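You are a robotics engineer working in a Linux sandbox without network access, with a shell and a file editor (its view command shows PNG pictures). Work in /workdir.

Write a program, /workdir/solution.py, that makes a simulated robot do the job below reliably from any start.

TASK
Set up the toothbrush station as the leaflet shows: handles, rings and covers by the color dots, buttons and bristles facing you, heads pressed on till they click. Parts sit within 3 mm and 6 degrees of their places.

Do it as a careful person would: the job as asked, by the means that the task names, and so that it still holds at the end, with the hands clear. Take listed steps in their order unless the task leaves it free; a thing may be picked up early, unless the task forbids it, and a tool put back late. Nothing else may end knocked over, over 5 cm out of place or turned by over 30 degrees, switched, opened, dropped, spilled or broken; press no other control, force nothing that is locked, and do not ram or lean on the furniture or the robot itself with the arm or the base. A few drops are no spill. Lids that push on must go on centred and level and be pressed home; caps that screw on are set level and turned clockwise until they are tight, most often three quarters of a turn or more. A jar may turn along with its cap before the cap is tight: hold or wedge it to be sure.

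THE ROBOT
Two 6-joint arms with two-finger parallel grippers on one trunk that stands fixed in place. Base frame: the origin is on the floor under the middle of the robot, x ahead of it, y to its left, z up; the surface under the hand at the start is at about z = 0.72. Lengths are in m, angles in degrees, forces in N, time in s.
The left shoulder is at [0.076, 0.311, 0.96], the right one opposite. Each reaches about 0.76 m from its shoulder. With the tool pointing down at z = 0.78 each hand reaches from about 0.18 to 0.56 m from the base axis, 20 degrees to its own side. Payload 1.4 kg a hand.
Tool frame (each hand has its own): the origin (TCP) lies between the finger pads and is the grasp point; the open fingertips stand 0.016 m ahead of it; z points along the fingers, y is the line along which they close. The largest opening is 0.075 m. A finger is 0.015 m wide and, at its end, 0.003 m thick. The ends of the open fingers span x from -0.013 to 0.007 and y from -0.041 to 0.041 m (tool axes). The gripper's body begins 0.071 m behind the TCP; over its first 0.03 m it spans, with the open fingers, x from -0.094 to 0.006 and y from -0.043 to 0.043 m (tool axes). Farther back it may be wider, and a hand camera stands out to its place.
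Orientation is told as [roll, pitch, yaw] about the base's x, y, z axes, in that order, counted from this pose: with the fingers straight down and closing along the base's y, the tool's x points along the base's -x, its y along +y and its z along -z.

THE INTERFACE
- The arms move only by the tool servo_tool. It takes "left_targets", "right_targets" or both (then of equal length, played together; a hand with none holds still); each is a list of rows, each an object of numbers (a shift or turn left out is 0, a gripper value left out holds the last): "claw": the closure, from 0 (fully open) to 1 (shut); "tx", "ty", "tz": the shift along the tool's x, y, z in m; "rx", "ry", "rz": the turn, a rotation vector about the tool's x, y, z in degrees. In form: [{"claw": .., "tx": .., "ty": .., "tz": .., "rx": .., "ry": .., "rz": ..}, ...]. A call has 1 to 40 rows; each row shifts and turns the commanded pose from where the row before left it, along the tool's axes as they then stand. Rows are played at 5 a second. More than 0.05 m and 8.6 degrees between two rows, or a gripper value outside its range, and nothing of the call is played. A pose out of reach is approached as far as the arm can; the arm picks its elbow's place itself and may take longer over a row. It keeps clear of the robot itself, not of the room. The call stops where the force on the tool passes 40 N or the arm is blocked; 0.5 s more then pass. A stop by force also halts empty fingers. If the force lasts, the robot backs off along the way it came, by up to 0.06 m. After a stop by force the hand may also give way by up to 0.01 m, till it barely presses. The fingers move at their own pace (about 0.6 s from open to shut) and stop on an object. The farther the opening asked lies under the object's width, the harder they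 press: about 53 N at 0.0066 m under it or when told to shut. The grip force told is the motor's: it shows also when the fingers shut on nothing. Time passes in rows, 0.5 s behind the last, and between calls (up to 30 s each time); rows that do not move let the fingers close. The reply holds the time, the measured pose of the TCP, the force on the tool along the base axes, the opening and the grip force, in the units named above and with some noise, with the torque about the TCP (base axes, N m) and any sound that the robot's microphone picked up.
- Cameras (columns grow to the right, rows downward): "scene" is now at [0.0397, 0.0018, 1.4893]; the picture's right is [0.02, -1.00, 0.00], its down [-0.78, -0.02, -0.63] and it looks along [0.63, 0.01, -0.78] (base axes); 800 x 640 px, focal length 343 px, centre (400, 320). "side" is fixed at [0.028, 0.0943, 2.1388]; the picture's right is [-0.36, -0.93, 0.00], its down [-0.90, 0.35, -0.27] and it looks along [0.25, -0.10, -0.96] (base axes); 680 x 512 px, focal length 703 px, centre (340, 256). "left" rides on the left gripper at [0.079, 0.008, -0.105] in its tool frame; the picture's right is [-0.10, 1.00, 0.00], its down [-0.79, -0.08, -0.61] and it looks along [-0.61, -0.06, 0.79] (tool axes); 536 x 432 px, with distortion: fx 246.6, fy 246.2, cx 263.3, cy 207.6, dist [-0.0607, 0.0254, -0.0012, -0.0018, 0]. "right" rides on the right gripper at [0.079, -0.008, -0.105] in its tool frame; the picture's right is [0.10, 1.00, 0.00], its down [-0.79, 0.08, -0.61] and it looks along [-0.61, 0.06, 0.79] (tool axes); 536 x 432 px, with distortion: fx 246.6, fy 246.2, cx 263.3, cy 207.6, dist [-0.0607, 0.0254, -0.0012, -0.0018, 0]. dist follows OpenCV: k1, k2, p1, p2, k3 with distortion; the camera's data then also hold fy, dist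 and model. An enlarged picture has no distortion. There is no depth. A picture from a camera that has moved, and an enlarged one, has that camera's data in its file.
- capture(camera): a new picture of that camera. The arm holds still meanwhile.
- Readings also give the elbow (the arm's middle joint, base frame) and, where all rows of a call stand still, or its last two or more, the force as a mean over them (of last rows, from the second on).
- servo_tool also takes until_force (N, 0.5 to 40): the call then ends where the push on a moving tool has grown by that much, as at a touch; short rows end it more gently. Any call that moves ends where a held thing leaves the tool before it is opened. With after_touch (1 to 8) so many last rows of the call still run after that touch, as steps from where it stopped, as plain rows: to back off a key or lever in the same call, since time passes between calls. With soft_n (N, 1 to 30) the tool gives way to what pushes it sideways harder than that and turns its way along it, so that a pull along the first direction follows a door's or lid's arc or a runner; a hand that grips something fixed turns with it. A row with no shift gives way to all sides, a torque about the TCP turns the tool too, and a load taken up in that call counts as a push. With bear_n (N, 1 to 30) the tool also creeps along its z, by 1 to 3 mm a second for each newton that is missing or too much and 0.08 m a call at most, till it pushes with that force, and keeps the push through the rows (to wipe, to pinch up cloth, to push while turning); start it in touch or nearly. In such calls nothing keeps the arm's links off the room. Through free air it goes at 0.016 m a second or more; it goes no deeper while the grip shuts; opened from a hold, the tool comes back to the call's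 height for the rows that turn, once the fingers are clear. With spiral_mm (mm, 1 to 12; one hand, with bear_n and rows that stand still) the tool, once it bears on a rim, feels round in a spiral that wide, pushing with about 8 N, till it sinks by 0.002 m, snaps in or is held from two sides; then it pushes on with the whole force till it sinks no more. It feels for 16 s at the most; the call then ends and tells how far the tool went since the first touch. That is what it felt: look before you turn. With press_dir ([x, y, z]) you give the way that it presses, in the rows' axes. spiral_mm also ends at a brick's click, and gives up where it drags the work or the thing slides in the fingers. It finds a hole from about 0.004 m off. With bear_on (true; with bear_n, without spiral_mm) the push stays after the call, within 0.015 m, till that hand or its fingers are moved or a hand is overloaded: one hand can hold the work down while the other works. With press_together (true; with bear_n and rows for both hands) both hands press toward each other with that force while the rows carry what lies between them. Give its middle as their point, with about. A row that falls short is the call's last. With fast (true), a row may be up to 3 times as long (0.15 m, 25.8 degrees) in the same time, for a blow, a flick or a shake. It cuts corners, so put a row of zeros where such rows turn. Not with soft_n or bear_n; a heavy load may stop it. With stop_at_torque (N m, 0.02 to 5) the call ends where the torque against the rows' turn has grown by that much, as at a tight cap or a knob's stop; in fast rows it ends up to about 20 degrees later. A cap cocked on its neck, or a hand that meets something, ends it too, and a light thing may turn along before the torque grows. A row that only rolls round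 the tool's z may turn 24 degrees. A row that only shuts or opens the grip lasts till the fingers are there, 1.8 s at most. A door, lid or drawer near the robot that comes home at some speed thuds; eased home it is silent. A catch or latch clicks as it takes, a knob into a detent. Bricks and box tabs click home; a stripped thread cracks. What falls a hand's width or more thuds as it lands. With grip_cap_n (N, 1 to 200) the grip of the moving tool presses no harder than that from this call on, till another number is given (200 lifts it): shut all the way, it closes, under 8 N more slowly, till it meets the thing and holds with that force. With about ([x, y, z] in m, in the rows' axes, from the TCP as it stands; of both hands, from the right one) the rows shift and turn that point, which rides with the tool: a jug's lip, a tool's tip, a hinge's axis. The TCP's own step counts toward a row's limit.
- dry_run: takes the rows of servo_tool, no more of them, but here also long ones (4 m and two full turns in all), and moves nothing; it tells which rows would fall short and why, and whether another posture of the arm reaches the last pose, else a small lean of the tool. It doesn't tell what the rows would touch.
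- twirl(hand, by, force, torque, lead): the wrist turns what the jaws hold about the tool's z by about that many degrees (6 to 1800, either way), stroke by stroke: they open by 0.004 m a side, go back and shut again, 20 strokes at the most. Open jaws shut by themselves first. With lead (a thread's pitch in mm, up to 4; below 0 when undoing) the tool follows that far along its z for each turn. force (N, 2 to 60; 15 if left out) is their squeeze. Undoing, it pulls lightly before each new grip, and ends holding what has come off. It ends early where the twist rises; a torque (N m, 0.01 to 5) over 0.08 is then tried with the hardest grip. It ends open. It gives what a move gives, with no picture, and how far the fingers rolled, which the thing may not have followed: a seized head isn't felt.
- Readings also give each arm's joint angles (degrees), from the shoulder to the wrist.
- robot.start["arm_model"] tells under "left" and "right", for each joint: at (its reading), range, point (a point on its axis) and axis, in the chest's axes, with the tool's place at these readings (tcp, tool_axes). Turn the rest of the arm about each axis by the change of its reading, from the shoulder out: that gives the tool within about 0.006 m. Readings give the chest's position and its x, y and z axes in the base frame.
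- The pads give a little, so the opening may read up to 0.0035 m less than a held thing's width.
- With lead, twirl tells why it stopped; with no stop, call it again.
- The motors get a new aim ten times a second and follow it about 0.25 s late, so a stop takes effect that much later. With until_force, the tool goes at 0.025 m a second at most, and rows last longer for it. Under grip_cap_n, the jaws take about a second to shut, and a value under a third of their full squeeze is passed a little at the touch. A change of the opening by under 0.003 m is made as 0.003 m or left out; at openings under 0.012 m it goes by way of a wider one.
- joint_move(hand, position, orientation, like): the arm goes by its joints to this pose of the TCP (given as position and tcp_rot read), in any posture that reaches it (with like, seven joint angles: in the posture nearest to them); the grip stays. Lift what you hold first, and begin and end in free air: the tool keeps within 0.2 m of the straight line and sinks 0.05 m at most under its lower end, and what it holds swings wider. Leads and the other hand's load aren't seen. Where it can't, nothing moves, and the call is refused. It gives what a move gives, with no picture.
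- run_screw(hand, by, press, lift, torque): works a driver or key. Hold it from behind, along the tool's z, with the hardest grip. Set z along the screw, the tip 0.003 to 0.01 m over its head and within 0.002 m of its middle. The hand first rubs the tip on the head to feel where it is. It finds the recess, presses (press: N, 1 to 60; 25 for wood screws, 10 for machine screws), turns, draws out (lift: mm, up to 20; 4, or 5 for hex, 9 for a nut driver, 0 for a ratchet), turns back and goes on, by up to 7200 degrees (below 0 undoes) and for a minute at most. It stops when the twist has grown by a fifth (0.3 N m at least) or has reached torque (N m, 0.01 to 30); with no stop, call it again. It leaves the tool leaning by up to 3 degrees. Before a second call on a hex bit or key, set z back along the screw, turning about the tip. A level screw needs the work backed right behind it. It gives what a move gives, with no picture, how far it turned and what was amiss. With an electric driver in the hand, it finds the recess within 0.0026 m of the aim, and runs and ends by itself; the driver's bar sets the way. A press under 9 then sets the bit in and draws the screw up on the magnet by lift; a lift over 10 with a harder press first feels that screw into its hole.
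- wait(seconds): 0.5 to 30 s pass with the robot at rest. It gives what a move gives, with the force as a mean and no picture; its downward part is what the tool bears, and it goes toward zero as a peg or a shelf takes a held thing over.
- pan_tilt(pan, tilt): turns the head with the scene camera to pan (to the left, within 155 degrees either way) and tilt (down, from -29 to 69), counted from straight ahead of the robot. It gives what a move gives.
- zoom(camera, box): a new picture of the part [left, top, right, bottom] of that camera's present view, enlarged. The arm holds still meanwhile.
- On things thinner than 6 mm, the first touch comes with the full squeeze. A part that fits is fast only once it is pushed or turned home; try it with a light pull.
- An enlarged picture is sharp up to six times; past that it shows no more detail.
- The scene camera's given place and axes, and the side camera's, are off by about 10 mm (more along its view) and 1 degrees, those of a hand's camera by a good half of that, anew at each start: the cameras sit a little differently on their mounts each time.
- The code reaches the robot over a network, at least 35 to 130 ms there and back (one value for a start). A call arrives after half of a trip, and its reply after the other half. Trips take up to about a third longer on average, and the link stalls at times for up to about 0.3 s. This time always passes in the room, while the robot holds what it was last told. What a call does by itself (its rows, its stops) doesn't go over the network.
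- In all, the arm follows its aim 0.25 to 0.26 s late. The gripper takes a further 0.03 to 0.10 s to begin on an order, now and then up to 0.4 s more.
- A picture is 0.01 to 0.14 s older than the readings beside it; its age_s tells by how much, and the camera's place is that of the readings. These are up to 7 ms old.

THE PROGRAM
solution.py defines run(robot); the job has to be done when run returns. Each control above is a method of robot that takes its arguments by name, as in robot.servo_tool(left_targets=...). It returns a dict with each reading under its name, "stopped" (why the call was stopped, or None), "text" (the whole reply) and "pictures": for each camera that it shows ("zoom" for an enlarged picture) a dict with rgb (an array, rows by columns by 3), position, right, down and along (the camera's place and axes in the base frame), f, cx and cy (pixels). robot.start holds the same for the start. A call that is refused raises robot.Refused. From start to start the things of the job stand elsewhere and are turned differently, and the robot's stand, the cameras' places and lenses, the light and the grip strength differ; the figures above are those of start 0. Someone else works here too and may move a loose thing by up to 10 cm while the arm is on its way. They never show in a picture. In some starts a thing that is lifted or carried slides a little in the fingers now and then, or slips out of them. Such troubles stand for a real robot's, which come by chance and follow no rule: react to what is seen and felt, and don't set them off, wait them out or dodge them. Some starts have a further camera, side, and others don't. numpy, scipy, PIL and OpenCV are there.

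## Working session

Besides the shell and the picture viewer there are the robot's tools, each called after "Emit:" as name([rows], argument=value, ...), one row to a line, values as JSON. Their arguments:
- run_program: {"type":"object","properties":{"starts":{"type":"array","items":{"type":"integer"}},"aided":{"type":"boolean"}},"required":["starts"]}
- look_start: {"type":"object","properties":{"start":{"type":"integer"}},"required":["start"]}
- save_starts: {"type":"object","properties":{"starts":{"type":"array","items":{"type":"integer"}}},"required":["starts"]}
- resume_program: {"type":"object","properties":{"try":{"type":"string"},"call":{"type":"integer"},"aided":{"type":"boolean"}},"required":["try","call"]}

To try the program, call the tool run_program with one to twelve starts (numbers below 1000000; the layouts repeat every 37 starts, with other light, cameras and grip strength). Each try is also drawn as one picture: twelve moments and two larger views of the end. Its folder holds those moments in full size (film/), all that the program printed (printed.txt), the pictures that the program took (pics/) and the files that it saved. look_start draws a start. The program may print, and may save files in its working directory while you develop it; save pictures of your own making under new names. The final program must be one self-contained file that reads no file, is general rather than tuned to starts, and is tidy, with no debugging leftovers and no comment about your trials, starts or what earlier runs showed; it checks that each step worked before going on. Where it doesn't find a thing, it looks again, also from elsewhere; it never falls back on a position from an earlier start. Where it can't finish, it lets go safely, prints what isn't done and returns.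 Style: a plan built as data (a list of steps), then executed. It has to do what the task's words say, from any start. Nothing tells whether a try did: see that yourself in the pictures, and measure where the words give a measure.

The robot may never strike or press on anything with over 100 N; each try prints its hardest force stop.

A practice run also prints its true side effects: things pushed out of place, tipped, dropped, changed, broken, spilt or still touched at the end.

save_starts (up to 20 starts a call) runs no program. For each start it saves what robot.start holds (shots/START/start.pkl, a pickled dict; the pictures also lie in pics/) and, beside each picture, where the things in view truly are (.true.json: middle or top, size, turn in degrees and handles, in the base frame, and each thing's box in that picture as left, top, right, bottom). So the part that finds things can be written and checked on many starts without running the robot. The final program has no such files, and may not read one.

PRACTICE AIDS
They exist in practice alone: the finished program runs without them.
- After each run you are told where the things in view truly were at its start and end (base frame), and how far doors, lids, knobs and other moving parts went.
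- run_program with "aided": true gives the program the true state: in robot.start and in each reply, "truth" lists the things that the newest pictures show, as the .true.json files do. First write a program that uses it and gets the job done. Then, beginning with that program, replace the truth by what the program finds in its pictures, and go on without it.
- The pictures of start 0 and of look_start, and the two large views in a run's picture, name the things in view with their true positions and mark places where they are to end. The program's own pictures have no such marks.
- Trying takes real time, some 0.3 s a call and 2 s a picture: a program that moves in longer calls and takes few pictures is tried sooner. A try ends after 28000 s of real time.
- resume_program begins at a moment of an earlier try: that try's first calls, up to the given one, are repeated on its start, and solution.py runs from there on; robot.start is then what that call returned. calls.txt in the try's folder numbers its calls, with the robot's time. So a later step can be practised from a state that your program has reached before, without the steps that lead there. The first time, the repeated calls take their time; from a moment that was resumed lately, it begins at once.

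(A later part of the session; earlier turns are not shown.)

```bash
cd /workdir && cat src/80_job.py
```

```text
# ---------------------------------------------------------------- actions

# Poses of the left hand as x, y, z, heading and pitch; the right hand's are mirrored.
STATION_VIEWS = ((-60, 90, 190, -25, 10), (-50, 20, 135, 5, 30), (-20, 130, 150, -55, 20))
SEARCH_VIEWS = ((-40, 300, 190, 10, 10), (110, 330, 200, 0, 25), (60, 460, 190, 45, 15), (90, 170, 240, -50, 20))
PARKED = (256, 480, 1010, 15, 15)
ASTRAY, MOST_ASKEW = 1.4, 3.6
SHUT = 4.0
SNAP_TRAVEL = 7.0
PRESSES = (3, 7, 10, 13, 16, 19, 22, 26, 30, 34)


def viewpoint(arm, x, y, z, heading, pitch):
    return shift(x, y * arm.side, z) @ aimed(heading * arm.side, pitch)


def within(*tolerances):
    """Weights for settling: the three shifts and the three turns may be off by so much."""
    return np.diag(1 / np.array(tolerances, float))


class Job:
    """The things that the arms can do to the parts.  Each raises Trouble if it doesn't work out."""

    def __init__(self, robot):
        self.scene = Scene(robot)
        self.random = np.random.default_rng(0)
        self.misses = 0

    # Moving.

    def travel(self, arm, tool, solids=None):
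        """Go to a pose by a way that keeps clear of everything."""
        goal = arm.joints_for(tool)
        if joint_margin(goal) < 1:
            raise Trouble(f"the {arm.name} arm doesn't reach there")
        solids = solids or self.scene.obstacles(arm, [arm.held])
        gaps = partial(arm.gaps, solids=solids + self.scene.other(arm).solids(), load=arm.load())
        for wanted, rounds in ((28, 4), (18, 4), (10, 8), (5, 12)):
            path = find_route(arm, goal, gaps, wanted, rounds, self.random)
            if path is not None:
                note("travel", arm, wanted, gaps(path).min())
                arm.follow(paced(path, gaps(path)), free=True)
                arm.relax(stopped=False)
                if abs(goal - arm.joints).max() > ASTRAY:
                    note("astray", goal - arm.joints)
                    arm.follow(np.linspace(arm.joints, goal, 5)[1:])
                return
        raise Trouble(f"the {arm.name} arm finds no clear way")

    @staticmethod
    def glide(arm, tool, speed=7.0):
        """Go to a pose in a straight line."""
        path = tool_line(arm, arm.tool.world(), tool)
        if joint_margin(path[1:]).min() < 0:
            raise Trouble(f"the {arm.name} arm can't go straight there")
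        path[0] = arm.joints
        arm.follow(paced(path, np.full(len(path), FAR), speed))

    def withdraw(self, arm):
        """Take the hand out from among things, if that is where it is."""
        way_back, arm.way_back = arm.way_back, None
        if way_back is not None:
            self.glide(arm, way_back)

    def park(self, arm, solids=None):
        tool = self.scene.base @ viewpoint(arm, *PARKED)
        if norm((tool - arm.tool.world())[:3, 3]) > 40:
            self.travel(arm, tool, solids)

    def park_both(self):
        for arm in self.scene.arms:
            self.park(arm)

    # Finding.

    def prepare(self):
        """Find the station and the parts, and learn where the hands and their cameras truly are."""
        scene = self.scene
        unknown = [box((0, 900), (-700, 700), (0, 860)), box((490, 900), (-400, 400), (0, 1020))]
        for arm in scene.arms:
            arm.relax()
            self.park(arm, [solid.moved(scene.base) for solid in unknown] + arm.trunk())
        if not scene.find_station():
            raise Trouble("the station doesn't show")
        scene.overview()
        if len(scene.seen()) < len(scene.parts):
            scene.overview(TABLE_HALVES)
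        scene.stands = [Frame(shift(*part.local[:2, 3], MAT_Z), solids=[part.kind.stand])
                        for part in scene.seen() if part.kind.stand]
        note("parts", scene)
        for arm in scene.arms:
            found = 0
            for view in STATION_VIEWS:
                self.travel(arm, viewpoint(arm, *view))
                if not found:
                    scene.calibrate_camera(arm)
                found += scene.calibrate_arm(arm)
            self.park(arm)
            if not found:
                raise Trouble(f"the {arm.name} camera doesn't show the station")

    def search(self, part):
        """Look for a part from the head, then with the hands' cameras from nearer by."""
        scene = self.scene
        self.park_both()
        for regions in (MAT_HALVES, TABLE_HALVES):
            scene.overview(regions)
            if part.state != "unseen":
                return
        for arm in scene.arms:
            for view in SEARCH_VIEWS:
                with suppress(Trouble):
                    self.travel(arm, viewpoint(arm, *view))
                    scene.survey([scene.picture(arm.name)], forget=False)
                if part.state != "unseen":
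                    return
            self.park(arm)
        raise Trouble(f"{part} doesn't show anywhere")

    def examine(self, part):
        """Look at a part from near by, to see better how it lies."""
        arm, tool = choose_viewpoint(self.scene, part, self.random)
        self.park(self.scene.other(arm))
        self.travel(arm, tool)
        self.scene.reconsider(arm, part, keep=True)

    # Taking.

    def approach(self, part, grasp):
        """Bring the open hand in front of a part, and make sure of the part and of the room around it."""
        scene, arm = self.scene, grasp.arm
        before = grasp.hold @ shift(z=-standoff(part, grasp.hold) - FIRST_LOOK)
        self.park(scene.other(arm))
        arm.grip(grasp.opening)
        expected = part.world()
        self.travel(arm, expected @ before)
        scene.overview([MAT_HALVES[int(expected[1, 3] < 0)]], forget=False)
        part.doubt((4, 4, 1 + part.touched + part.kind.peg / 2), 0.3)
        share = scene.look(arm, [part], part.points(), 8)
        if share < WELL_SHOWN:
            scene.reconsider(arm, part, keep=share > 0.5)
        if part.state == "unseen":
            raise Trouble(f"{part} isn't where it was")
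        if not part.kind.period or part.kind.period == 180:
            spin = heading_of(inverse(part.world()) @ expected)
            part.spin(spin - wrap(spin, part.kind.period) if part.kind.period else spin)
        moved = to_twist(inverse(expected @ grasp.hold) @ part.world() @ grasp.hold)
        if norm(moved[:3]) > 12 or norm(moved[3:]) > 15:
            raise Trouble(f"{part} has moved")
        joints = arm.joints_for(np.array(taking(part.world() @ grasp.hold, standoff(part, grasp.hold))))
        if arm.gaps(joints, scene.obstacles(arm, part.chain())).min() < (TIGHT / 2 if grasp.cost < 50 else 2 * TIGHTEST):
            raise Trouble(f"there is no room to take {part} this way")
        arm.settle(np.eye(4), part.world() @ before, within(2.5, 2, 6, 3, 3, 3), 2)

    def grab(self, part, grasp):
        """Close the hand on a part."""
        scene, arm = self.scene, grasp.arm
        part.missed.append(part.world() @ grasp.hold)
        self.approach(part, grasp)
        arm.way_back = arm.tool.world()
        self.glide(arm, part.world() @ grasp.hold)
        part.doubt((1, 1, 0.2), 0.2)
        hidden = arm.sight(arm.tool.world()[None], scene.obstacles(arm, part.chain()))[0] < 2
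        if not scene.look(arm, [part], part.points(), 4) and not hidden:
            part.lose()
            raise Trouble(f"{part} isn't between the fingers")
        arm.settle(np.eye(4), part.world() @ grasp.hold, within(1.6, 1, 0.3 * part.kind.bites[0] - 0.1, 2.5, 2.5, 2.5))
        arm.grip(0, grip_cap_n=part.kind.squeeze)
        arm.rest()
        note("gripped", part, arm.opening, arm.reply[arm.name + "_finger_force"])
        part.touched, self.misses = True, 0
        if arm.opening < SHUT:
            arm.grip(grasp.opening)
            part.lose()
            raise Trouble(f"the fingers shut on nothing instead of {part}")
        part.attach(arm.tool)
        part.state, part.missed, arm.held = "held", [], part
        centre, axis = Z * grasp.hold[2, 3], part.local[:3, 2]
        centred = shift(*apply(part.local, centre) * (1, 0, 1)) @ swing(axis, axis * (1, 0, 1))
        part.reset(centred @ pose(part.local[:3, :3]) @ shift(*-centre), 0, 0)
        self.loosen(arm, 0, (3, 0, 5))

    def pick(self, part, grasp):
        arm = grasp.arm
        self.grab(part, grasp)
        arm.way_back = shift(z=LIFT) @ arm.tool.world()
        self.withdraw(arm)
        self.watch(arm, part.points(), 1.5)

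    @staticmethod
    def loosen(arm, shifts, turns):
        """Doubt how the part sits in the hand: across it, along the pads' closing, and along it."""
        part, across, along = arm.held, arm.tool.world()[:3, 1], arm.held.world()[:3, 2]
        axes = pose(np.c_[unit(np.cross(across, along)), across, along])
        part.doubt(shifts, np.multiply(turns, (1, 1, bool(part.kind.period))), axes, inverse(part.local)[:3, 3] * Z)

    def watch(self, arm, points, slip, place=None):
        """Look at the part in the hand, which may have slipped so far, and at the place it is over."""
        part, stack = arm.held, place.stack if place else ()
        part.flatten(part.local[1, :3], arm.reply[arm.name + "_finger_force"])
        self.loosen(arm, np.multiply(slip, (1, 0.3, 1)), np.multiply(slip, (0.4, 2, 0.7)))
        for host in stack[:1]:
            host.doubt(0.1, (0.2, 0.2, 0.3))
        if arm.opening < SHUT or not self.scene.look(arm, [part, *stack[:1]], points, 3 + 2 * slip, bool(place), stack[1:]):
            raise Trouble(f"{part} doesn't show in the hand")

    # Putting.

    def hover(self, arm, place, turned):
        """Carry the part in the hand to above a place."""
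        part = arm.held
        lifted = shift(z=part.kind.hover)
        self.travel(arm, lifted @ place.pose() @ turned @ inverse(part.local))
        mouth = apply(place.pose(), circle(25, part.kind.gate - 10))
        self.watch(arm, np.vstack([part.points(), mouth]), 2, place if place.manner == "home" else None)
        arm.settle(part.local, lifted @ place.pose() @ turned, within(1.5, 1.5, 9, 2, 2, 2 if part.kind.period else 99), 3)

    def line_up(self, arm, place, turned, gap=4.5):
        """Bring the part to where a turn of the shoulder alone takes it into the mouth of its place."""
        part, play = arm.held, arm.held.kind.play
        for attempt in range(6):
            gate = place.pose() @ turned @ shift(z=part.kind.gate)
            arc = arm.motions(part.local)[:3, 1]
            skew = arc[:2] / arc[2]
            goal = gate @ shift(*skew * gap, gap)
            weights = within(play, play, 3.5, 2, 2, 1.4 if part.kind.period else 99)
            weights[:2, 2] = -skew / play
            errors = weights @ to_twist(inverse(goal) @ part.world())
            if attempt == 5:
                return norm(errors) < 3
            if not attempt or norm(errors) > 12:
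                self.glide(arm, goal @ inverse(part.local), 5)
                arm.relax(stopped=False)
            if not arm.settle(part.local, goal, weights) and attempt and norm(errors) < 3:
                return True
            self.watch(arm, apply(gate, corners((-22, 22), (-22, 22), (-10, 28))), 0.2, place)

    def enter(self, arm, place, turned):
        """Lower the part a little, and see whether it goes into the mouth or stops on the rim."""
        part = arm.held
        gate = place.pose() @ turned @ shift(z=part.kind.gate)
        note("lined up", part, to_twist(inverse(gate) @ part.world()))
        for depth in (3, 5):
            arm.sink(part.local, gate[2, 3] - depth)
            with suppress(*[Trouble] * (part.sort == "ring")):
                self.watch(arm, apply(gate, corners((-22, 22), (-22, 22), (-10, 40))), 0.8, place)
            note("lowered", part, to_twist(inverse(gate) @ part.world()))
            sunk = gate[2, 3] - part.world()[2, 3]
            if part.sort == "ring" or not 1 < sunk < 2.2:
                break
        return sunk > (0.5 if part.sort == "ring" else 2.2)

    def seat(self, arm, place, turned):
        """Take the part all the way down; False if it sticks on the way.  A ring is left to drop."""
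        part = arm.held
        target = place.pose() @ turned @ shift(z=SNAP_TRAVEL * (part.sort == "head"))
        if part.sort == "ring":
            return True
        with suppress(Trouble):
            self.glide(arm, shift(*(target - part.world())[:3, 3]) @ arm.tool.world(), 4)
            if part.sort == "cover":
                arm.settle(part.local, target, within(1, 1, 2, 3, 3, 99), 3)
        note("seated", part, to_twist(inverse(target) @ part.world()), arm.reply[arm.name + "_contact_force"])
        if part.world()[2, 3] - target[2, 3] > 7:
            self.glide(arm, place.pose() @ turned @ shift(z=part.kind.gate + 8) @ inverse(part.local), 5)
            self.watch(arm, part.points(), 3, place)
            return False
        if part.sort == "head" and abs(heading_of(turned)) < 7 and can_press(inverse(part.local)):
            self.press(arm, arm.joints_for(target @ inverse(part.local)))
        return True

    def insert(self, arm, place, turned):
        """Set the part in the hand into its hole or onto its brush, and see how it sits."""
        part = arm.held
        self.hover(arm, place, turned)
        arm.way_back, arm.sounds = arm.tool.world(), []
        if not any(all(action(arm, place, turned) for action in (self.line_up, self.enter, self.seat)) for _ in range(4)):
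            raise Trouble(f"{part} doesn't go in")
        self.let_go(arm)
        self.inspect(arm, part, place)

    @staticmethod
    def press(arm, posture):
        """Push the part in the hand along its axis, harder and harder till it clicks."""
        for force in PRESSES:
            if any("snap" in sound for sound in arm.sounds):
                break
            arm.play(np.linspace(arm.commanded(), arm.pushing(posture, arm.held.local, force), 4)[1:])
            note("press", force, arm.reply[arm.name + "_contact_force"], arm.held.world()[:3, 3], arm.sounds[-1])
        arm.play(np.linspace(arm.commanded(), arm.neutral(arm.joints), 5)[1:])

    def lay_down(self, arm, place, turned):
        """Stand or lay the part in the hand on the table."""
        part, target = arm.held, place.pose() @ turned
        with suppress(Trouble):
            self.hover(arm, place, turned)
        self.travel(arm, shift(z=14) @ target @ inverse(part.local))
        with suppress(Trouble):
            self.glide(arm, shift(z=5) @ target @ inverse(part.local), 5)
            arm.sink(part.local, target[2, 3] - 2)
        self.let_go(arm)
        part.reluctance[arm.side] += DETOUR / 3
        part.reset(shift(*(part.local - target)[:2, 3]) @ target, (3, 3, 0.5), (0.7, 0.7, 3))
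        if not self.scene.look(arm, [part], part.points(), 8):
            part.lose()

    def let_go(self, arm):
        part = arm.held
        arm.rest()
        arm.grip(min(WIDEST, arm.opening + SPARE_OPENING - 3))
        arm.way_back = arm.tool.world() @ shift(z=-standoff(part, inverse(part.local)))
        part.flatten()
        part.attach(None)
        part.state, arm.held = "loose", None
        arm.rest()
        self.withdraw(arm)

    def inspect(self, arm, part, place):
        """See whether a part that was just let go sits as it should, and if so, count it as placed."""
        kind, clicked = part.kind, any("snap" in sound for sound in arm.sounds)
        part.attach(place.host())
        seated = place.local @ turn(Z, heading_of(inverse(place.local) @ part.local))
        part.reset(seated, (1, 1, 3), (1.5, 1.5, 4 * bool(kind.period)))
        shown = self.scene.look(arm, [part, *place.stack[:1]], part.points(), 5, True, place.stack[1:])
        note("placed", part, to_twist(inverse(place.local) @ part.local))
        if clicked if part.sort == "head" else shown and place.takes(part):
            part.state = "placed"
            part.reset(place.local @ turn(Z, heading_of(inverse(place.local) @ part.local)), 0.3, 0.7)
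        elif not shown:
            part.lose()
            raise Trouble(f"{part} doesn't show in its place")

    # Whole moves.

    def take(self, part, home, waiting=()):
        """Pick up a part, for its home or else for a spot aside; or first, what is in its way."""
        scene, places = self.scene, [home] if home else []
        grasp = choose_grasp(scene, part, places)
        if grasp.cost > DETOUR:
            places += spots_for(scene, part)
            grasp = choose_grasp(scene, part, places)
        blocker = find_blocker(scene, part, places, grasp, waiting) if len(waiting) < 2 else None
        note("grasp", part, grasp, blocker)
        if blocker:
            self.take(blocker, None, (*waiting, part))
        elif np.isfinite(grasp.cost):
            self.pick(part, grasp)
        else:
            self.examine(part)
            raise Trouble(f"there is no way to take {part} as it seems to lie")

    def put(self, arm, home=None):
        """Put the part in the hand in its home, or aside if it has none or doesn't get there."""
        part = arm.held
        places = spots_for(self.scene, part) + [home] * (home is not None and self.misses < 2)
        cost, place, turned = choose_put(self.scene, arm, places, home)
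        note("put", part, cost, place.manner, place.pose()[:3, 3], heading_of(turned))
        if not np.isfinite(cost):
            raise Trouble(f"{part} can't be put anywhere as it is held")
        if place is home and place.stack and part.kind.period:
            turned = turned @ turn(Z, -np.clip(heading_of(place.pose()) / 2, -3, 3))
        self.misses += 1
        (self.insert if place.manner == "home" else self.lay_down)(arm, place, turned)

    def advance(self, part, home):
        """One move toward having a part in its home, or aside if none is given; True if that part was moved."""
        scene = self.scene
        if not scene.holder():
            if part.state == "unseen" or scene.overview():
                self.search(part)
            self.take(part, home)
        arm = scene.holder()
        wanted = arm.held is part
        self.put(arm, home if wanted else None)
        return wanted

    def straighten(self, handle):
        """Turn a handle in its hole, with all that is on it, till it faces the robot."""
        grasp, home = choose_grasp(self.scene, handle, [handle.home]), handle.home.local
        note("grasp", handle, grasp, None)
        if not np.isfinite(grasp.cost):
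            raise Trouble(f"there is no way to turn {handle}")
        try:
            self.grab(handle, grasp)
            self.glide(grasp.arm, handle.world() @ turn(Z, -heading_of(handle.world())) @ inverse(handle.local), 3)
            grasp.arm.settle(handle.local, home, within(3, 3, 4, 3, 3, 1), 3)
        finally:
            if grasp.arm.held:
                self.let_go(grasp.arm)
            handle.state = "placed"
            handle.reset(home @ turn(Z, np.clip(heading_of(handle.local), -15, 15)), 0.3, 0.7)

    def review(self, part):
        """See from the head whether a placed part sits as it should; if not, it is to be done again.

        A handle can't have left its hole, but it may have turned.  Returns whether all is well.
        """
        scene, before = self.scene, part.local
        if part.sort == "handle":
            part.doubt(0.3, (0.5, 0.5, 5))
        else:
            part.doubt((1.5, 1.5, 1), (4, 4, 3 * bool(part.kind.period)), about=Z * part.kind.height / 2)
        share, _ = fit([scene.picture("scene", part.points())], [part], [part], scene.bodies(), 5)[part]
        note("review", part, share * 100, to_twist(inverse(part.home.local) @ part.local))
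        if part.sort == "handle":
            askew = heading_of(part.local if share > 0.4 else before)
            part.reset(part.home.local @ turn(Z, askew), 0.3, 0.7)
            return abs(askew) < MOST_ASKEW
        if share < 0.3:
            part.lose()
        elif not part.home.takes(part, 1.0):
            part.state = "loose"
        return part.state == "placed"

    def recover(self):
        """After trouble: notice if a part has left the hand, and take the hands clear."""
        for arm in self.scene.arms:
            with suppress(Trouble):
                if arm.held:
                    arm.rest()
                if arm.held and arm.opening < SHUT:
                    arm.held.lose()
                    arm.held = None
                self.withdraw(arm)
```

```bash
cd /workdir && cat src/90_plan.py && cat src/32_kinds.py && cat src/20_pieces.py && cat tmp/x_yaw.py
```

```text
# ---------------------------------------------------------------- the plan

MOVES_PER_STEP, CHECK_ROUNDS, PASSES = 7, 3, 3
MISHAPS = (Trouble, ArithmeticError, LookupError, ValueError, cv2.error)


@contextmanager
def attempt(job, subject):
    """Whatever goes wrong inside is told, and the hands are taken clear."""
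    try:
        yield
    except MISHAPS as trouble:
        print(f"Working on {subject}: {trouble}.")
        note("trouble", trouble)
        job.recover()


@dataclass
class Move:
    """A step: bring a part to its home, or without one, set it aside."""

    part: Part
    home: Place = None

    def carry_out(self, job):
        part, home = self.part, self.home
        for _ in range(MOVES_PER_STEP):
            if part.state == "placed" or home and any(below.state != "placed" for below in home.stack):
                return
            with attempt(job, part):
                if job.advance(part, home) and home is None:
                    return


@dataclass
class Check:
    """A step: with the hands clear, look the parts over and put right those that need it."""

    parts: list

    def carry_out(self, job):
        for rounds_left in reversed(range(CHECK_ROUNDS + 1)):
            clear_away(job)
            amiss = []
            with attempt(job, "the check"):
                amiss = [part for part in self.parts if part.state == "placed" and not job.review(part)]
            if not amiss or not rounds_left:
                return
            for part in amiss:
                if part.state == "placed":
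                    with attempt(job, part):
                        job.straighten(part)
                Move(part, part.home).carry_out(job)


def clear_away(job):
    """Put down whatever is still held and take the hands clear."""
    for arm in job.scene.arms:
        for _ in range(3):
            with attempt(job, f"the {arm.name} hand"):
                if arm.held:
                    job.put(arm)
                job.park(arm)


def assign_homes(scene, parts):
    """Handles go by their dots, and the rest of each brush onto its handle; the others have their holes."""
    heads = sorted(parts["head"], key=lambda head: head.local[1, 3])
    for head, colour in zip(heads, sorted(scene.dots, key=scene.dots.get)):
        head.colour = colour
    stacks = dict.fromkeys(scene.dots, ())
    for part in (part for sort in BRUSH_ORDER for part in parts[sort]):
        stack = stacks[part.colour]
        at = (0, 0) if stack else (BRUSH_ROW, scene.dots[part.colour])
        part.home, stacks[part.colour] = Place(shift(*at, part.kind.seat), stack), (*stack, part)
    for part in (part for sort in FRONT_ORDER for part in parts[sort]):
        part.home = Place(shift(FRONT_ROW, FRONT_PLACES[part.sort], part.kind.seat))


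def make_plan(scene):
    """The leaflet's steps in order; ahead of them, setting aside what the brushes would hem in."""
    outer_first = sorted(scene.parts, key=lambda part: -abs(part.local[1, 3]))
    parts = {sort: [part for part in outer_first if part.sort == sort] for sort in KINDS}
    assign_homes(scene, parts)
    front = [part for sort in FRONT_ORDER for part in parts[sort]]
    for part in front:
        rate_sides(scene, part)

    def moves(some):
        return [Move(part, part.home) for part in some]

    return [*(Move(part) for part in front if would_be_hemmed_in(scene, part)),
            *moves(parts["handle"]), Check(parts["handle"]),
            *moves(parts["ring"]),
            *moves(parts["head"]), Check(parts["handle"]),
            *moves(parts["cover"]), Check(parts["handle"] + parts["cover"]),
            *moves(front), Check(parts["handle"] + parts["cover"] + front)]


def run(robot):
    job = Job(robot)
    try:
        job.prepare()
    except Trouble as trouble:
        print(f"Nothing is done: {trouble}.")
        return
    plan = make_plan(job.scene)
    for _ in range(PASSES):
        for step in plan:
            step.carry_out(job)
        missing = [part for part in job.scene.parts if part.state != "placed"]
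        if not missing:
            break
        plan = [step for step in plan[:-1] if isinstance(step, Move) and step.home] + plan[-1:]
    print(f"Not in place: {', '.join(map(str, missing))}." if missing else "The station is set up.")
# ---------------------------------------------------------------- the parts

@dataclass(frozen=True)
class Kind:
    """What is known of a kind of part.  Its origin is the middle of its lower end."""

    pieces: object
    solids: tuple
    period: float                       # turn about its axis that changes nothing; 0 if round
    holds: tuple                        # heights at which the pads take it, best first
    squeeze: float
    seat: float = -HOLE_DEPTH           # height of its origin over the station's top or a handle's foot
    gate: float = HOLE_DEPTH            # how far over its seat it has to be lined up
    play: float = 0.6                   # how well it has to be lined up there
    flats: float = 15.0                 # angle between the directions that the fingers may close along
    bites: tuple = (10, 7, 5)           # how far the fingertips may reach past the hold
    pitch: float = 25.0                 # best lean of the fingers from its axis
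    weight: float = 0.1
    give: float = 0.0                   # share by which a newton of grip flattens it
    stand: Solid = None                 # the rails or the peg that it is laid out on
    peg: float = 0.0                    # how high that holds it over the mat
    rests: tuple = ("upright", "lying", "leaning", "upside down")

    @property
    def height(self):
        return max(solid.at[2, 3] + solid.half[2] for solid in self.solids)

    @property
    def hover(self):
        """How far over its seat it is clear of what takes it."""
        return max(self.gate, (SHAFT_TOP - self.seat) * (self.seat > 0)) + 14


SHOULDER_TOP, COLLAR_TOP, SHAFT_TOP = 122.0, 128.5, 146.8
BUTTONS = (58, 95)
BRUSH_ORDER = ("handle", "ring", "head", "cover")
FRONT_ORDER = ("floss", "tube", "cup", "timer")
KINDS = {
    "handle": Kind(handle_pieces, (rod(13, 0, SHOULDER_TOP), rod(4.5, SHOULDER_TOP, SHAFT_TOP)), 360,
                   (68, 76, 60, 52, 44, 108), 40, pitch=55, weight=0.8, stand=box((10, 85), (-26, 26), (0, 4), slack=7)),
    "tube": Kind(tube_pieces, (rod(14, 0, 40), box((-11, 11), (-18, 18), (40, 66), 8), box((-7, 7), (-20.6, 20.6), (66, 99.5))),
                 180, (48, 56, 36, 12), 13, flats=90, pitch=35, weight=0.3, give=0.01),
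    "cup": Kind(cup_pieces, (rod(20.1, 0, 48),), 0, (41, 33, 12), 10, play=0.5),
    "floss": Kind(floss_pieces, (box((-7.9, 7.9), (-19.7, 19.7), (0, 49.8)),), 180, (41, 33, 22, 10), 20, play=0.45, flats=90),
    "timer": Kind(timer_pieces, (rod(10, 0, 70),), 0, (66, 56, 46, 35, 24, 14, 4), 18),
    "cover": Kind(cover_pieces, (rod(12.5, 0, 31),), 0, (19, 25, 12), 14, COLLAR_TOP + 38, 28, play=0.8),
    "head": Kind(head_pieces, (rod(8, 0, 66),), 360, (18,), 45, COLLAR_TOP, SHAFT_TOP - COLLAR_TOP,
                 pitch=5, stand=rod(3, 0, 15, slack=4)),
    "ring": Kind(ring_pieces, (rod(10, 0, 6),), 0, (3.5,), 14, SHOULDER_TOP, COLLAR_TOP - SHOULDER_TOP,
                 bites=(3.5, 2), pitch=20, stand=rod(5, 0, 14, slack=4), peg=8, rests=("upright", "leaning")),
}


class Part(Frame):
    """One thing to set up.  Its state is "unseen", "loose", "held" or "placed"."""

    def __init__(self, sort, colour=None):
        self.sort, self.colour, self.kind = sort, colour, KINDS[sort]
        super().__init__(pieces=self.kind.pieces(colour), solids=self.kind.solids)
        self.state, self.touched, self.home = "unseen", False, None
        self.missed = []                # the hand's poses in the failed tries to take it
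        self.reluctance = {1: 0, -1: 0}     # an added cost of setting it aside on the left and on the right

    def __str__(self):
        return f"the {self.colour} {self.sort}" if self.colour else f"the {self.sort}"

    def middle(self):
        return apply(self.world(), Z * self.kind.height / 2)

    def spin(self, degrees):
        """Turn the model about its axis; the doubt stays as it lies in the world."""
        both = np.kron(np.eye(2), turn(Z, degrees)[:3, :3])
        self.local, self.covariance = self.local @ turn(Z, degrees), both.T @ self.covariance @ both

    def flatten(self, across=Y, force=0.0):
        """Shape the model as a grip along one of its own directions does."""
        if self.kind.give:
            narrowing = np.eye(3) - self.kind.give * force * np.outer(across, across)
            self.pieces = [Piece(piece.colour, piece.points @ narrowing) for piece in self.kind.pieces(self.colour)]

    def lose(self):
        self.flatten()
        self.attach(None)
        self.state = "unseen"

    def movable(self):
        """Whether it may be set aside: what still waits on its peg or rails had better stay there."""
        return self.state == "loose" and (self.touched or self.kind.stand is None)


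# ---------------------------------------------------------------- models for seeing

class Piece:
    """A convex bit of one colour, or a flat mark facing one way.

    Pieces without edges are never fitted; they only hide what lies behind them.
    """

    def __init__(self, colour, points, edges=True, facing=None):
        self.colour, self.edges, self.facing = colour, edges, facing
        self.points = np.asarray(points, float)
        self.planes = np.unique(ConvexHull(self.points).equations.round(4), axis=0)
        self.centre = (self.points.min(0) + self.points.max(0)) / 2
        self.radius = norm(self.points - self.centre).max()

    def entry(self, eye, rays):
        """Distance along each unit ray at which it enters the piece; inf on a miss."""
        depth = np.full(len(rays), np.inf)
        along = rays @ (self.centre - eye)
        near = np.flatnonzero(norm(self.centre - eye) ** 2 - along ** 2 < self.radius ** 2)
        if len(near):
            slope = rays[near] @ self.planes[:, :3].T + 1e-12
            cut = -(self.planes[:, :3] @ eye + self.planes[:, 3]) / slope
            enter = np.where(slope < 0, cut, 0).max(1)
            leave = np.where(slope > 0, cut, np.inf).min(1)
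            depth[near] = np.where((0 < enter) & (enter < leave), enter, np.inf)
        return depth

    def shows(self, eye):
        return self.facing is None or unit(eye - self.centre) @ self.facing > 0.1

    def rim(self, eye):
        """Indices of the corners on the outline as seen from the eye, in order."""
        ahead = -self.planes[np.argmax(self.planes[:, :3] @ eye + self.planes[:, 3]), :3]
        right = unit(np.cross(ahead, np.eye(3)[np.argmin(abs(ahead))]))
        flat = (self.points - eye) @ np.c_[right, np.cross(ahead, right), ahead]
        flat = flat[:, :2] / np.maximum(flat[:, 2:], 1e-6)
        return cv2.convexHull((flat - flat.mean(0)).astype(np.float32), returnPoints=False)[:, 0]


def circle(radius, z, facets=36):
    angle = np.arange(facets) * 2 * np.pi / facets
    return np.c_[radius * np.cos(angle), radius * np.sin(angle), np.full(facets, z)]


def lathe(colour, *profile, at=np.eye(4), facets=36, edges=True):
    """A round piece from (height, radius) pairs."""
    return Piece(colour, apply(at, np.vstack([circle(r, z, facets) for z, r in profile])), edges)


def mark(colour, outline, at):
    points = np.vstack([outline, outline + 0.05 * Z])
    return Piece(colour, apply(at, points), facing=at[:3, 2])


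def disc(colour, radius, at):
    return mark(colour, circle(radius, 0), at)


def corners(xs, ys, zs):
    return np.array([(x, y, z) for x in xs for y in ys for z in zs], float)


def block(colour, xs, ys, zs, edges=True):
    return Piece(colour, corners(xs, ys, zs), edges)


class Frame:
    """A pose relative to a parent, how sure it is, and the pieces and solids that ride on it."""

    def __init__(self, local=np.eye(4), parent=None, pieces=(), solids=()):
        self.local, self.parent = local.copy(), parent
        self.pieces, self.solids = list(pieces), list(solids)
        self.covariance = np.zeros((6, 6))

    def chain(self):
        return [self] + (self.parent.chain() if self.parent else [])

    def world(self):
        return self.parent.world() @ self.local if self.parent else self.local

    def points(self):
        return apply(self.world(), np.vstack([piece.points for piece in self.pieces]))

    def placed_solids(self):
        return [solid.moved(self.world()) for solid in self.solids]

    def attach(self, parent):
        world = self.world()
        self.parent = parent
        self.local = inverse(parent.world()) @ world if parent else world

    def doubt(self, shifts, turns, axes=None, about=(0, 0, 0)):
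        """Add uncertainty, given along world axes (or others) about a point of the frame."""
        axes = np.eye(3) if axes is None else axes[:3, :3]
        back = self.world()[:3, :3].T @ axes
        lever = np.radians(np.cross(about, back.T).T)
        spread = np.block([[back, lever], [np.zeros((3, 3)), back]])
        spread = spread * np.r_[np.broadcast_to(shifts, 3), np.broadcast_to(turns, 3)]
        self.covariance = self.covariance + spread @ spread.T

    def reset(self, local, shifts, turns, **where):
        self.local, self.covariance = local.copy(), np.zeros((6, 6))
        self.doubt(shifts, turns, **where)


import devrun,main as m
from devrun import *
def run(robot,state,centre=False):
    job=begin(robot,state); S=job.scene; m.rate_sides=lambda *a:0; m.would_be_hemmed_in=lambda *a:0
    plan=make_plan(S)
    steps=[s for s in plan if isinstance(s,Move) and s.part.sort=='head']
    def peek(tag,part,arm,cams=None):
        for c in cams or [arm.name]:
            v=S.picture(c,apply(part.world(),corners((-8,0),(-4,4),(55,65))),1); record('tuft',S,[v],tag=tag,part=S.parts.index(part),arm=S.arms.index(arm))
    def true(tag,part):
        h=part.home.stack[0]; S.picture('scene',h.points()); T=[t for t in G['spy'].last if 'handle' in t['name'] and part.colour in t['name']]
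        R=[t for t in G['spy'].last if 'ring' in t['name'] and part.colour in t['name']]
        print('PEEK',tag,[(t['yaw']+90,t['tilt']) for t in T],[(np.array(t['centre'])*1e3-(437,30+S.dots[part.colour],865)).round().tolist() for t in R],f(to_twist(inverse(part.home.pose())@part.world())))
    def note2(tag,*a):
        note(tag,*a)
        if tag in('seated','press'): true(f'{tag} {a[0]} {a[-1] if tag=="press" else ""}',S.holder().held)
    m.note=note2
    lu=Job.line_up; insp=Job.inspect; appr=Job.approach
    def line_up(s,arm,*a): r=lu(s,arm,*a); peek('lined',arm.held,arm); return r
    def inspect(s,arm,part,place): insp(s,arm,part,place); peek('free',part,arm)
    Job.line_up=line_up; Job.inspect=inspect; m.MOVES_PER_STEP=1
    try:
        for st in steps:
            print('=====',st.part); st.carry_out(job)
        clear_away(job)
        for st in steps: job.review(st.part.home.stack[0]); peek('scene',st.part,S.arms[0],['scene'])
        heads()
    except Exception: print(traceback.format_exc())
    finally: end()
```

```bash
cd /workdir && cat ed.py && grep -n "class Place" -A32 src/70_grasps.py && cat sm.py
```

```text
def edit(p,*pairs):
    p='/workdir/src/'+p if '/' not in p else p
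    s=open(p).read()
    for a,b in pairs:
        if isinstance(a,tuple):
            assert s.count(a[0])==1,(p,a[0],s.count(a[0])); i=s.index(a[0]); j=s.index(a[1],i) if a[1] else len(s); s=s[:i]+b+s[j:]
        else:
            assert s.count(a)==1,(p,a,s.count(a)); s=s.replace(a,b)
    open(p,'w').write(s)
20:class Place:
21-    """Where a part can be put: its "home" in a hole or on a stack of parts, or aside on the table."""
22-
23-    local: np.ndarray
24-    stack: tuple = ()
25-    manner: str = "home"        # else "upright" or "lying"
26-    crowding: float = 0.0
27-
28-    def host(self):
29-        return self.stack[0] if self.stack else None
30-
31-    def pose(self):
32-        return self.host().world() @ self.local if self.stack else self.local
33-
34-    def frames(self, kind):
35-        """The ways to turn a part there."""
36-        if self.manner != "lying":
37-            return self.pose() @ turn(Z, AROUND)
38-        lying = turn(Z, AROUND - AROUND % 30) @ turn(Y, 90) @ turn(Z, 12 * AROUND)
39-        return shift(z=kind.solids[0].half[0]) @ self.pose() @ lying @ shift(z=-kind.height / 2)
40-
41-    def detours(self, part, sides):
42-        """The cost of what is left to do, for each side that the part is held from and each frame."""
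43-        if self.manner == "lying":
44-            return 2 * DETOUR + self.crowding + abs(wrap(AROUND)) / 15 + np.zeros((len(sides), 1))
45-        off = abs(wrap(AROUND - sides[:, None], part.kind.period or 15))
46-        if self.manner == "upright":
47-            return np.full(off.shape, DETOUR + self.crowding + 12 * (part.sort == "head"))
48-        return np.where(off < 1, 0, np.inf if part.sort == "floss" else DETOUR + off / 20)
49-
50-    def takes(self, part, lenience=0.0):
51-        """Whether a part, as last seen, sits here as it should."""
52-        off = inverse(self.pose()) @ part.world()
"""dev: summary of runs: python sm.py PREFIX..."""
import sys,glob,re
for pre in sys.argv[1:]:
  for d in sorted(glob.glob(f'/workdir/runs/{pre}*')):
    out=[];prev=None;last=''
    try: L=open(d+'/log.txt').read().split('\n')
    except OSError: continue
    for i,l in enumerate(L):
        l=re.sub(r' +',' ',l).strip(); k=re.match(r'(\d+) \d+s (.*)',l); n,t=k.groups() if k else('',l)
        if t.startswith('placed'):
            name=re.match(r'placed (.*?) \[',t).group(1)
            if name==last: out.append(f'{n} AGAIN {name} after {lastv}')
            last,lastv=name,t[t.index('['):]; continue
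        if t.startswith('review'):
            v=[float(x) for x in re.findall(r'-?[\d.]+',t)]
            if v[0]>55 and max(map(abs,v[1:4]))<2.2 and max(map(abs,v[4:6]))<3.5: continue
        elif t.startswith('put'):
            if ' home ' in t: continue
            t=re.sub(r'\.0\b','',t)
        elif t.startswith('EVENT'):
            if 'heard: snap stopped: None' in t: continue
        elif t.startswith('FINAL'):
            P=[x.split() for x in t[6:].split('; ')]
            t='FINAL '+' '.join(p[1][:2]+':'+p[3][1:]+('/'+p[4] if int(p[4][1:])>2 else '')+(p[2] if p[1]=='head' and p[2]!='z902' else '') if p[1] in('handle','head','case') else p[0]+p[1][:3]+'/'+p[4] for p in P if len(p)==5 and (p[1] in('handle','head','case') or int(p[4][1:])>2))
        elif not re.match(r'TROUBLE|HEADS|astray|SURVEY|REFUSED|Traceback|\w*Error|cpu',t): continue
        if t!=prev: out.append(f'{n} {t[:150]}')
        prev=t
    print('==',d.split('/')[-1]); print('\n'.join(out[:22]+(['...']+out[-3:] if len(out)>25 else out[22:])))
```

```bash
cd /workdir && cat src/60_scene.py
```

```text
# ---------------------------------------------------------------- what stands where

TABLE_HEIGHT = 720.0
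HEAD_AIMS = ((0, 62), (0, 45), (25, 55), (-25, 55))
MAT = ((-100.5, 196), (-396, 396))
SUPPORTS = ((0.0, (-65, 65), (-130, 130)), (MAT_Z, (-104, 200), (-400, 400)), (TABLE_Z, (-999, 999), (-999, 999)))
MAT_HALVES = [corners((-130, 330), ys, (TABLE_Z, 20)) for ys in ((20, 480), (-480, -20))]
TABLE_HALVES = [corners((-170, 560), ys, (TABLE_Z, 20)) for ys in ((0, 620), (-620, 0))]
HEADINGS = turn(Z, np.arange(0, 360, 15))
RESTS = {"upright": pose()[None], "lying": HEADINGS @ turn(Y, 90),
         "leaning": HEADINGS @ turn(Y, 45), "upside down": turn(X, 180)[None]}
# For each way to rest: the doubt of height, tilt and heading, and how much less likely it is.
REST_DOUBTS = {"upright": (1, 0.7, 0, 0), "lying": (1, 3, 8, 0.08),
               "leaning": (5, 12, 12, 0.15), "upside down": (1, 0.7, 0, 0.12)}
LEAFLET_LEAN = turn(Y, 29)
WELL_SHOWN = 0.68


def fixtures():
    """The table with its basket, the mat, the station and the leaflet (origin at its foot)."""
    basket = (101, 388), (-603, -420), (TABLE_Z, 24)
    table = Frame(pieces=[block("wood", (-162, 578), (-600, 600), (-70, TABLE_Z), edges=False),
                          block("paper", *basket, edges=False)],
                  solids=[box((-165, 600), (-620, 620), (-120, TABLE_Z), slack=4), box(*basket)])
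    mat = Frame(pieces=[block("mat", *MAT, (MAT_Z - 0.1, MAT_Z))],
                solids=[box(*SUPPORTS[1][1:], (-60, MAT_Z), slack=4)])
    station = Frame(pieces=station_pieces(), solids=[box(*SUPPORTS[0][1:], (-60, 0), slack=3)])
    sheet = corners((0, 0.1), (-211, 211), (0, 307))
    leaflet = Frame(shift(230, 0, TABLE_Z), pieces=[Piece("paper", apply(LEAFLET_LEAN, sheet))],
                    solids=[box((-1, 60), (-214, 214), (0, 310)).moved(LEAFLET_LEAN)])
    return table, mat, station, leaflet


class Scene:
    """The robot's picture of the table, and the ways to keep it true."""

    def __init__(self, robot):
        self.robot = robot
        self.arms = [Arm(robot, name) for name in SIDES]
        self.table, self.mat, self.station, self.leaflet = self.fixtures = fixtures()
        self.stands = []
        self.parts = [Part(sort, colour) for sort in KINDS for colour in
                      (BRUSH_COLOURS if sort in ("handle", "ring", "cover") else [None] * (4 if sort == "head" else 1))]
        self.head, self.dots = Frame(), {}
        self.lenses = {arm.name: arm.lens for arm in self.arms}
        self.cameras = {"scene": self.head} | {arm.name: arm.camera for arm in self.arms}
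        self.gains = dict.fromkeys(self.cameras, np.ones(3, np.float32))
        self.stand_at(shift(-350, 0, TABLE_Z - TABLE_HEIGHT))

    def stand_at(self, base):
        self.base = base
        for arm in self.arms:
            arm.base = base
            arm.refresh()

    def seen(self):
        return [part for part in self.parts if part.state != "unseen"]

    def bodies(self):
        """Everything that shows in pictures."""
        limbs = [limb for arm in self.arms for limb in arm.links + arm.fingers if limb.pieces]
        return [*self.fixtures, *self.seen(), *limbs]

    def obstacles(self, arm, but=()):
        things = [thing for thing in (*self.fixtures, *self.stands, *self.seen()) if thing not in but]
        return [solid for thing in things for solid in thing.placed_solids()] + arm.trunk()

    def other(self, arm):
        return next(other for other in self.arms if other is not arm)

    def holder(self):
        return next((arm for arm in self.arms if arm.held), None)

    def view_of(self, camera, picture):
        return View(balanced(picture["rgb"], self.gains[camera]), picture["f"],
                    (picture["cx"] - 0.5, picture["cy"] - 0.5), self.cameras[camera])

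    def picture(self, camera, points=None, margin=12.0):
        """A picture that holds the points, as much enlarged as they allow; all the view without."""
        lens = self.lenses[camera]
        size = np.array(lens["rgb"].shape[1::-1], float)
        middle, half = size / 2, size / 2
        if points is not None:
            local = apply(inverse(self.cameras[camera].world()), points)
            depth = np.maximum(local[:, 2:], 20)
            pixels = lens["f"] * local[:, :2] / depth + (lens["cx"], lens["cy"])
            spare = margin * lens["f"] / np.median(depth)
            low, high = np.clip(pixels.min(0) - spare, 0, size), np.clip(pixels.max(0) + spare, 0, size)
            half = half * np.clip(max((high - low) / size), 1 / 6, 1)
            middle = np.clip((low + high) / 2, half, size - half)
        reply = self.robot.zoom(camera=camera, box=np.r_[middle - half, middle + half].tolist())
        return self.view_of(camera, reply["pictures"]["zoom"])

    def balance(self, camera, view):
        """Correct a camera's colour cast by the mat's known colour."""
        evidence = Evidence(view, self.bodies())
        shown = evidence.view.image[evidence.known == COLOURS.index("mat")]
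        tint = np.median(shown, 0) if len(shown) > 300 else MAT_TINT
        gains = self.gains[camera] * MAT_TINT * tint.mean() / tint
        if tint[1] > 0.95 * tint[0]:
            gains = np.clip(gains / gains.mean(), 0.75, 1.33).astype(np.float32)
            self.gains[camera], view.image = gains, balanced(view.image, gains / self.gains[camera])

    @staticmethod
    def slide(body, evidence, reach):
        """Slide a body along its level to where its colours show best; returns the area that agrees."""
        anchor = body.local[:3, 3]
        offset, score, _ = evidence.match(body, reach)
        body.local = pose(body.local[:3, :3], evidence.view.on_level(evidence.view.project(anchor) + offset, anchor[2]))
        return score

    def find_station(self):
        """Find the station with the head's camera and make it the origin; False if it doesn't show."""
        for pan, tilt in HEAD_AIMS:
            self.robot.pan_tilt(pan=pan, tilt=tilt)
            self.robot.wait(seconds=0.5)
            self.lenses["scene"] = self.robot.capture(camera="scene")["pictures"]["scene"]
            told = camera_pose(self.lenses["scene"])
            self.head.local = self.base @ told
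            view = self.picture("scene")
            self.balance("scene", view)
            evidence, guesses = Evidence(view, []), []
            for yaw in range(-30, 31, 6):
                guess = Frame(turn(Z, yaw), pieces=self.station.pieces + self.mat.pieces)
                self.slide(guess, evidence, 300)
                guesses.append((self.slide(guess, evidence, 40), guess.local))
            self.head.reset(inverse(max(guesses, key=lambda guess: guess[0])[1]) @ self.head.local, 10, 1)
            self.head.doubt(10, (0, 0, 3), about=apply(inverse(self.head.local), np.zeros(3)))
            self.balance("scene", view)
            marks = [self.station, self.mat]
            fit([view], marks, [self.head], marks, 30)
            self.head.doubt(3, 0.3)
            views = [view, self.picture("scene", self.station.points())]
            if fit(views, marks, [self.head], marks, 5)[self.station][0] > 0.6:
                found = self.head.local @ inverse(told)
                level = turn(Z, heading_of(found))
                self.stand_at(shift(*self.head.local[:3, 3] - apply(level, told[:3, 3])) @ level)
                self.read_dots(views[1])
                self.find_leaflet(view)
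                return True
        return False

    def read_dots(self, view):
        spots = view.project(np.array([apply(shift(DOT_ROW, y), circle(3, 0, 12)) for y in BRUSH_PLACES]))
        colours = np.median(view.sample(spots), 1)[:, None]
        hues = cv2.cvtColor(colours, cv2.COLOR_RGB2HSV)[..., 0]
        places, choices = linear_sum_assignment(abs(wrap(hues - COLOUR_TABLE[:len(BRUSH_COLOURS), 0])))
        self.dots = {BRUSH_COLOURS[choice]: BRUSH_PLACES[place] for place, choice in zip(places, choices)}

    def find_leaflet(self, view):
        evidence = Evidence(view, [self.table, self.mat, self.station])
        for reach in (120, 30):
            self.slide(self.leaflet, evidence, reach)
        self.leaflet.doubt((15, 15, 1), (0.2, 2, 3))
        fit([view], [self.leaflet], [self.leaflet], self.fixtures, 25)

    def lay(self, part, orientation, view, pixel):
        """Put a part, turned so, on whatever lies behind a pixel, with its middle on that pixel."""
        centred = orientation @ shift(z=-part.kind.height / 2)
        part.local = centred
        above = -part.points()[:, 2].min() + part.kind.peg * (not part.touched)
        for level, xs, ys in SUPPORTS:
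            middle = view.on_level(pixel, level + above)
            if xs[0] < middle[0] < xs[1] and ys[0] < middle[1] < ys[1]:
                break
        part.local = shift(*middle) @ centred

    def best_rest(self, part, evidence, pixel, orientations, reach):
        """Lay a part near a pixel in that of the orientations which its colours speak for most."""
        guesses = []
        for orientation in orientations:
            self.lay(part, orientation, evidence.view, pixel)
            offset, score, _ = evidence.match(part, reach)
            guesses.append((score, pixel + offset, orientation))
        score, pixel, orientation = max(guesses, key=lambda guess: guess[0])
        self.lay(part, orientation, evidence.view, pixel)
        return score, pixel, orientation

    def merit(self, part, views, evidence, most=0.0):
        """Fit a part from where it is guessed to be, and rate the outcome by its outline and its colours."""
        share, length = fit(views, [part], [part], self.bodies() + [part], 6)[part]
        _, score, area = evidence.match(part)
        framed = evidence.view.contains(evidence.view.project(part.points())).all()
        note(part, share, length, score / max(area, 40), most)
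        return share * min(1, length / 40) * np.clip(score / max(most, 0.6 * area, 1), 0, 1) * (0.5 + 0.5 * framed)

    def explain(self, part, views, evidence, seed):
        """How well the part explains a patch of colour, and its likeliest pose there with its doubt."""
        kind, found = part.kind, [(0, None, None)]
        rolls = turn(Z, np.arange(0, kind.period or 1, 15))
        guesses = {rest: self.best_rest(part, evidence, seed, RESTS[rest], 8 + kind.height / 2) for rest in kind.rests}
        most = max(score for score, *_ in guesses.values())
        for rest, (score, pixel, orientation) in guesses.items():
            if score < max(40, 0.4 * most):
                continue
            self.best_rest(part, evidence, pixel, orientation @ rolls, 8)
            height, tilt, heading, rarity = REST_DOUBTS[rest]
            part.reset(part.local, (3, 3, height), (tilt, tilt, heading), about=Z * kind.height / 2)
            part.doubt(0, (0, 0, 10 * bool(kind.period)), axes=part.local)
            found.append((self.merit(part, views, evidence, most) - rarity, part.local, part.covariance))
        return max(found, key=lambda guess: guess[0])

    def explain_at_home(self, part, views, evidence):
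        """The same for a part that may be in or on its home, turned in any way."""
        found = []
        for heading, height in product(np.arange(0, part.kind.period or 1, 30), (0, 8)):
            part.reset(part.home.pose() @ turn(Z, heading) @ shift(z=height), (1.5, 1.5, 4), (4, 4, 15 * bool(part.kind.period)))
            found.append((self.merit(part, views, evidence), part.local, part.covariance))
        return max(found, key=lambda guess: guess[0])

    def find(self, alike, views, evidences):
        """Look for unseen parts that look alike, wherever their colours show."""
        found = []
        for evidence in evidences:
            found += [(*self.explain_at_home(part, views, evidence), part) for part in alike if part.touched and part.home]
            for seed in evidence.seeds(alike[0], 2 + 2 * len(alike)):
                found.append((*self.explain(alike[0], views, evidence, seed), None))
                if len(alike) == 1 and found[-1][0] > 0.7:
                    break
        taken = []
        for merit, local, covariance, owner in sorted(found, key=lambda guess: -guess[0]):
            part = owner or next((part for part in alike if part not in taken), None)
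            if merit < 0.35 or part is None:
                break
            middle = apply(local, Z * part.kind.height / 2)
            if part not in taken and all(norm(other.middle() - middle) > 20 for other in taken):
                part.local, part.covariance, part.state = local, covariance, "loose"
                part.attach(owner and owner.home.host())
                taken.append(part)
                for evidence in evidences:
                    evidence.include(part)

    def is_gone(self, part, views):
        """Whether the views show that a part is no longer there.  If it has only shifted, it is followed."""
        views = [view for view in views if view.contains(view.project(part.points()), 8).all()]
        outlines = [Outline(view, part, self.bodies()) for view in views]
        outlines = [outline for outline in outlines if len(outline.points) >= 8]
        for outline in outlines:
            outline.search(3)
        share, length = support(outlines, 2.0)
        if length < 40 or share > 0.5:
            return False
        shifted = Frame(part.world(), pieces=part.pieces)
        shifted.doubt((6, 6, 0.5), 0.5)
        others = [body for body in self.bodies() if body is not part]
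        if fit(views, [shifted], [shifted], others + [shifted], 10)[shifted][0] < 0.55:
            return True
        if norm((shifted.local - part.world())[:3, 3]) > 8:
            part.attach(None)
            part.local, part.covariance = shifted.local, shifted.covariance
        return False

    def survey(self, views, forget=True):
        """Look for the unseen parts and for loose ones that the views show to be gone.

        Returns those that were gone and don't show elsewhere; unless forgotten, they stay as they were.
        """
        gone = {part: (part.parent, part.local, part.covariance) for part in self.parts
                if part.state == "loose" and self.is_gone(part, views)}
        for part in gone:
            part.lose()
        missing = [part for part in self.parts if part.state == "unseen"]
        if missing:
            evidences = [Evidence(view, self.bodies()) for view in views]
            for _, alike in groupby(missing, lambda part: (part.sort, part.sort == "head" or part.colour)):
                self.find(list(alike), views, evidences)
        note("survey", self, views, gone, missing)
        lost = [part for part in gone if part.state == "unseen"]
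        if not forget:
            for part in lost:
                part.parent, part.local, part.covariance = gone[part]
                part.state = "loose"
        return lost

    def overview(self, regions=MAT_HALVES, forget=True):
        return self.survey([self.picture("scene", region, 0) for region in regions], forget)

    def look(self, arm, parts, points, reach, overhead=False, marks=()):
        """Correct where the hand and the parts are by new pictures.

        Returns the share of the first part's outline that they bear out; 0 if they don't match.
        """
        views = [self.picture(camera, points) for camera in [arm.name] + ["scene"] * overhead]
        free, targets, bodies = [arm.tool, *parts], [self.station, *parts, *marks], self.bodies()
        before = [(frame.local, frame.covariance) for frame in free]
        note("looking", self, arm, views, parts, marks, reach)
        outcomes = [(0.0, before)]
        for widening in (1, 3):
            for frame, (local, covariance) in zip(free, before):
                frame.local, frame.covariance = local, covariance * widening ** 2
            shares = fit(views, targets, free, bodies, reach * widening)
            note("look", views, targets, bodies, shares, free, before)
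            (share, length), (station_share, station_length) = shares[parts[0]], shares[self.station]
            if share > max(0.38, outcomes[-1][0] + 0.1) and length > 15 and (station_share > 0.5 or station_length < 60):
                outcomes.append((share, [(frame.local, frame.covariance) for frame in free]))
            if outcomes[-1][0] > WELL_SHOWN:
                break
        share, after = outcomes[-1]
        for frame, (local, covariance) in zip(free, after):
            frame.local, frame.covariance = local, covariance
        if share:
            arm.learn()
        return share

    def reconsider(self, arm, part, keep):
        """Seek a part anew with a hand's camera.  If it isn't found it is unseen, or else kept as it was."""
        before = part.parent, part.local, part.covariance
        view = self.picture(arm.name, part.middle() + corners(*[(-110, 110)] * 3))
        part.lose()
        self.survey([view], forget=False)
        if part.state == "unseen" and keep:
            (part.parent, part.local, part.covariance), part.state = before, "loose"

    def calibrate_camera(self, arm):
        """Find how the hand's camera sits on its mount, from pictures of the fingers."""
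        shots = []
        for opening in (25, 60):
            arm.grip(opening)
            arm.rest()
            tips = apply(arm.tool.world(), corners((-30, 10), (-45, 45), (-30, 20)))
            shots.append((self.picture(arm.name, tips), [Frame(finger.local, arm.tool, finger.pieces) for finger in arm.fingers]))
        for reach, doubt in ((14, (7, 0.7)), (3, (3, 0.5))):
            arm.camera.reset(arm.camera.local, *doubt)
            shares = [fit([view], fingers, [arm.camera], fingers + [arm.tool], reach) for view, fingers in shots]
        note("camera", arm, shares)
        if min(share for found in shares for share, _ in found.values()) < 0.35:
            raise Trouble(f"the {arm.name} camera doesn't show its fingers")

    def calibrate_arm(self, arm):
        """Find where the hand is, from a picture of the station."""
        view, marks, bodies = self.picture(arm.name, self.station.points(), 70), [self.station, self.mat], self.bodies()
        self.balance(arm.name, view)
        arm.tool.doubt(3, 0.3)
        prior = arm.tool.covariance
        Evidence(view, [arm.tool, *arm.fingers]).align(arm.tool, marks)
        for reach in (12, 4):
            arm.tool.covariance = prior
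            shares = fit([view], marks, [arm.tool], bodies, reach)
        note("look", [view], marks, bodies, shares, [arm.tool], [(arm.tool_at(arm.joints), prior)])
        if shares[self.station][0] < 0.6:
            arm.refresh()
            return False
        arm.tool.doubt(0.3, 0.05)
        arm.learn()
        self.balance(arm.name, view)
        return True
```

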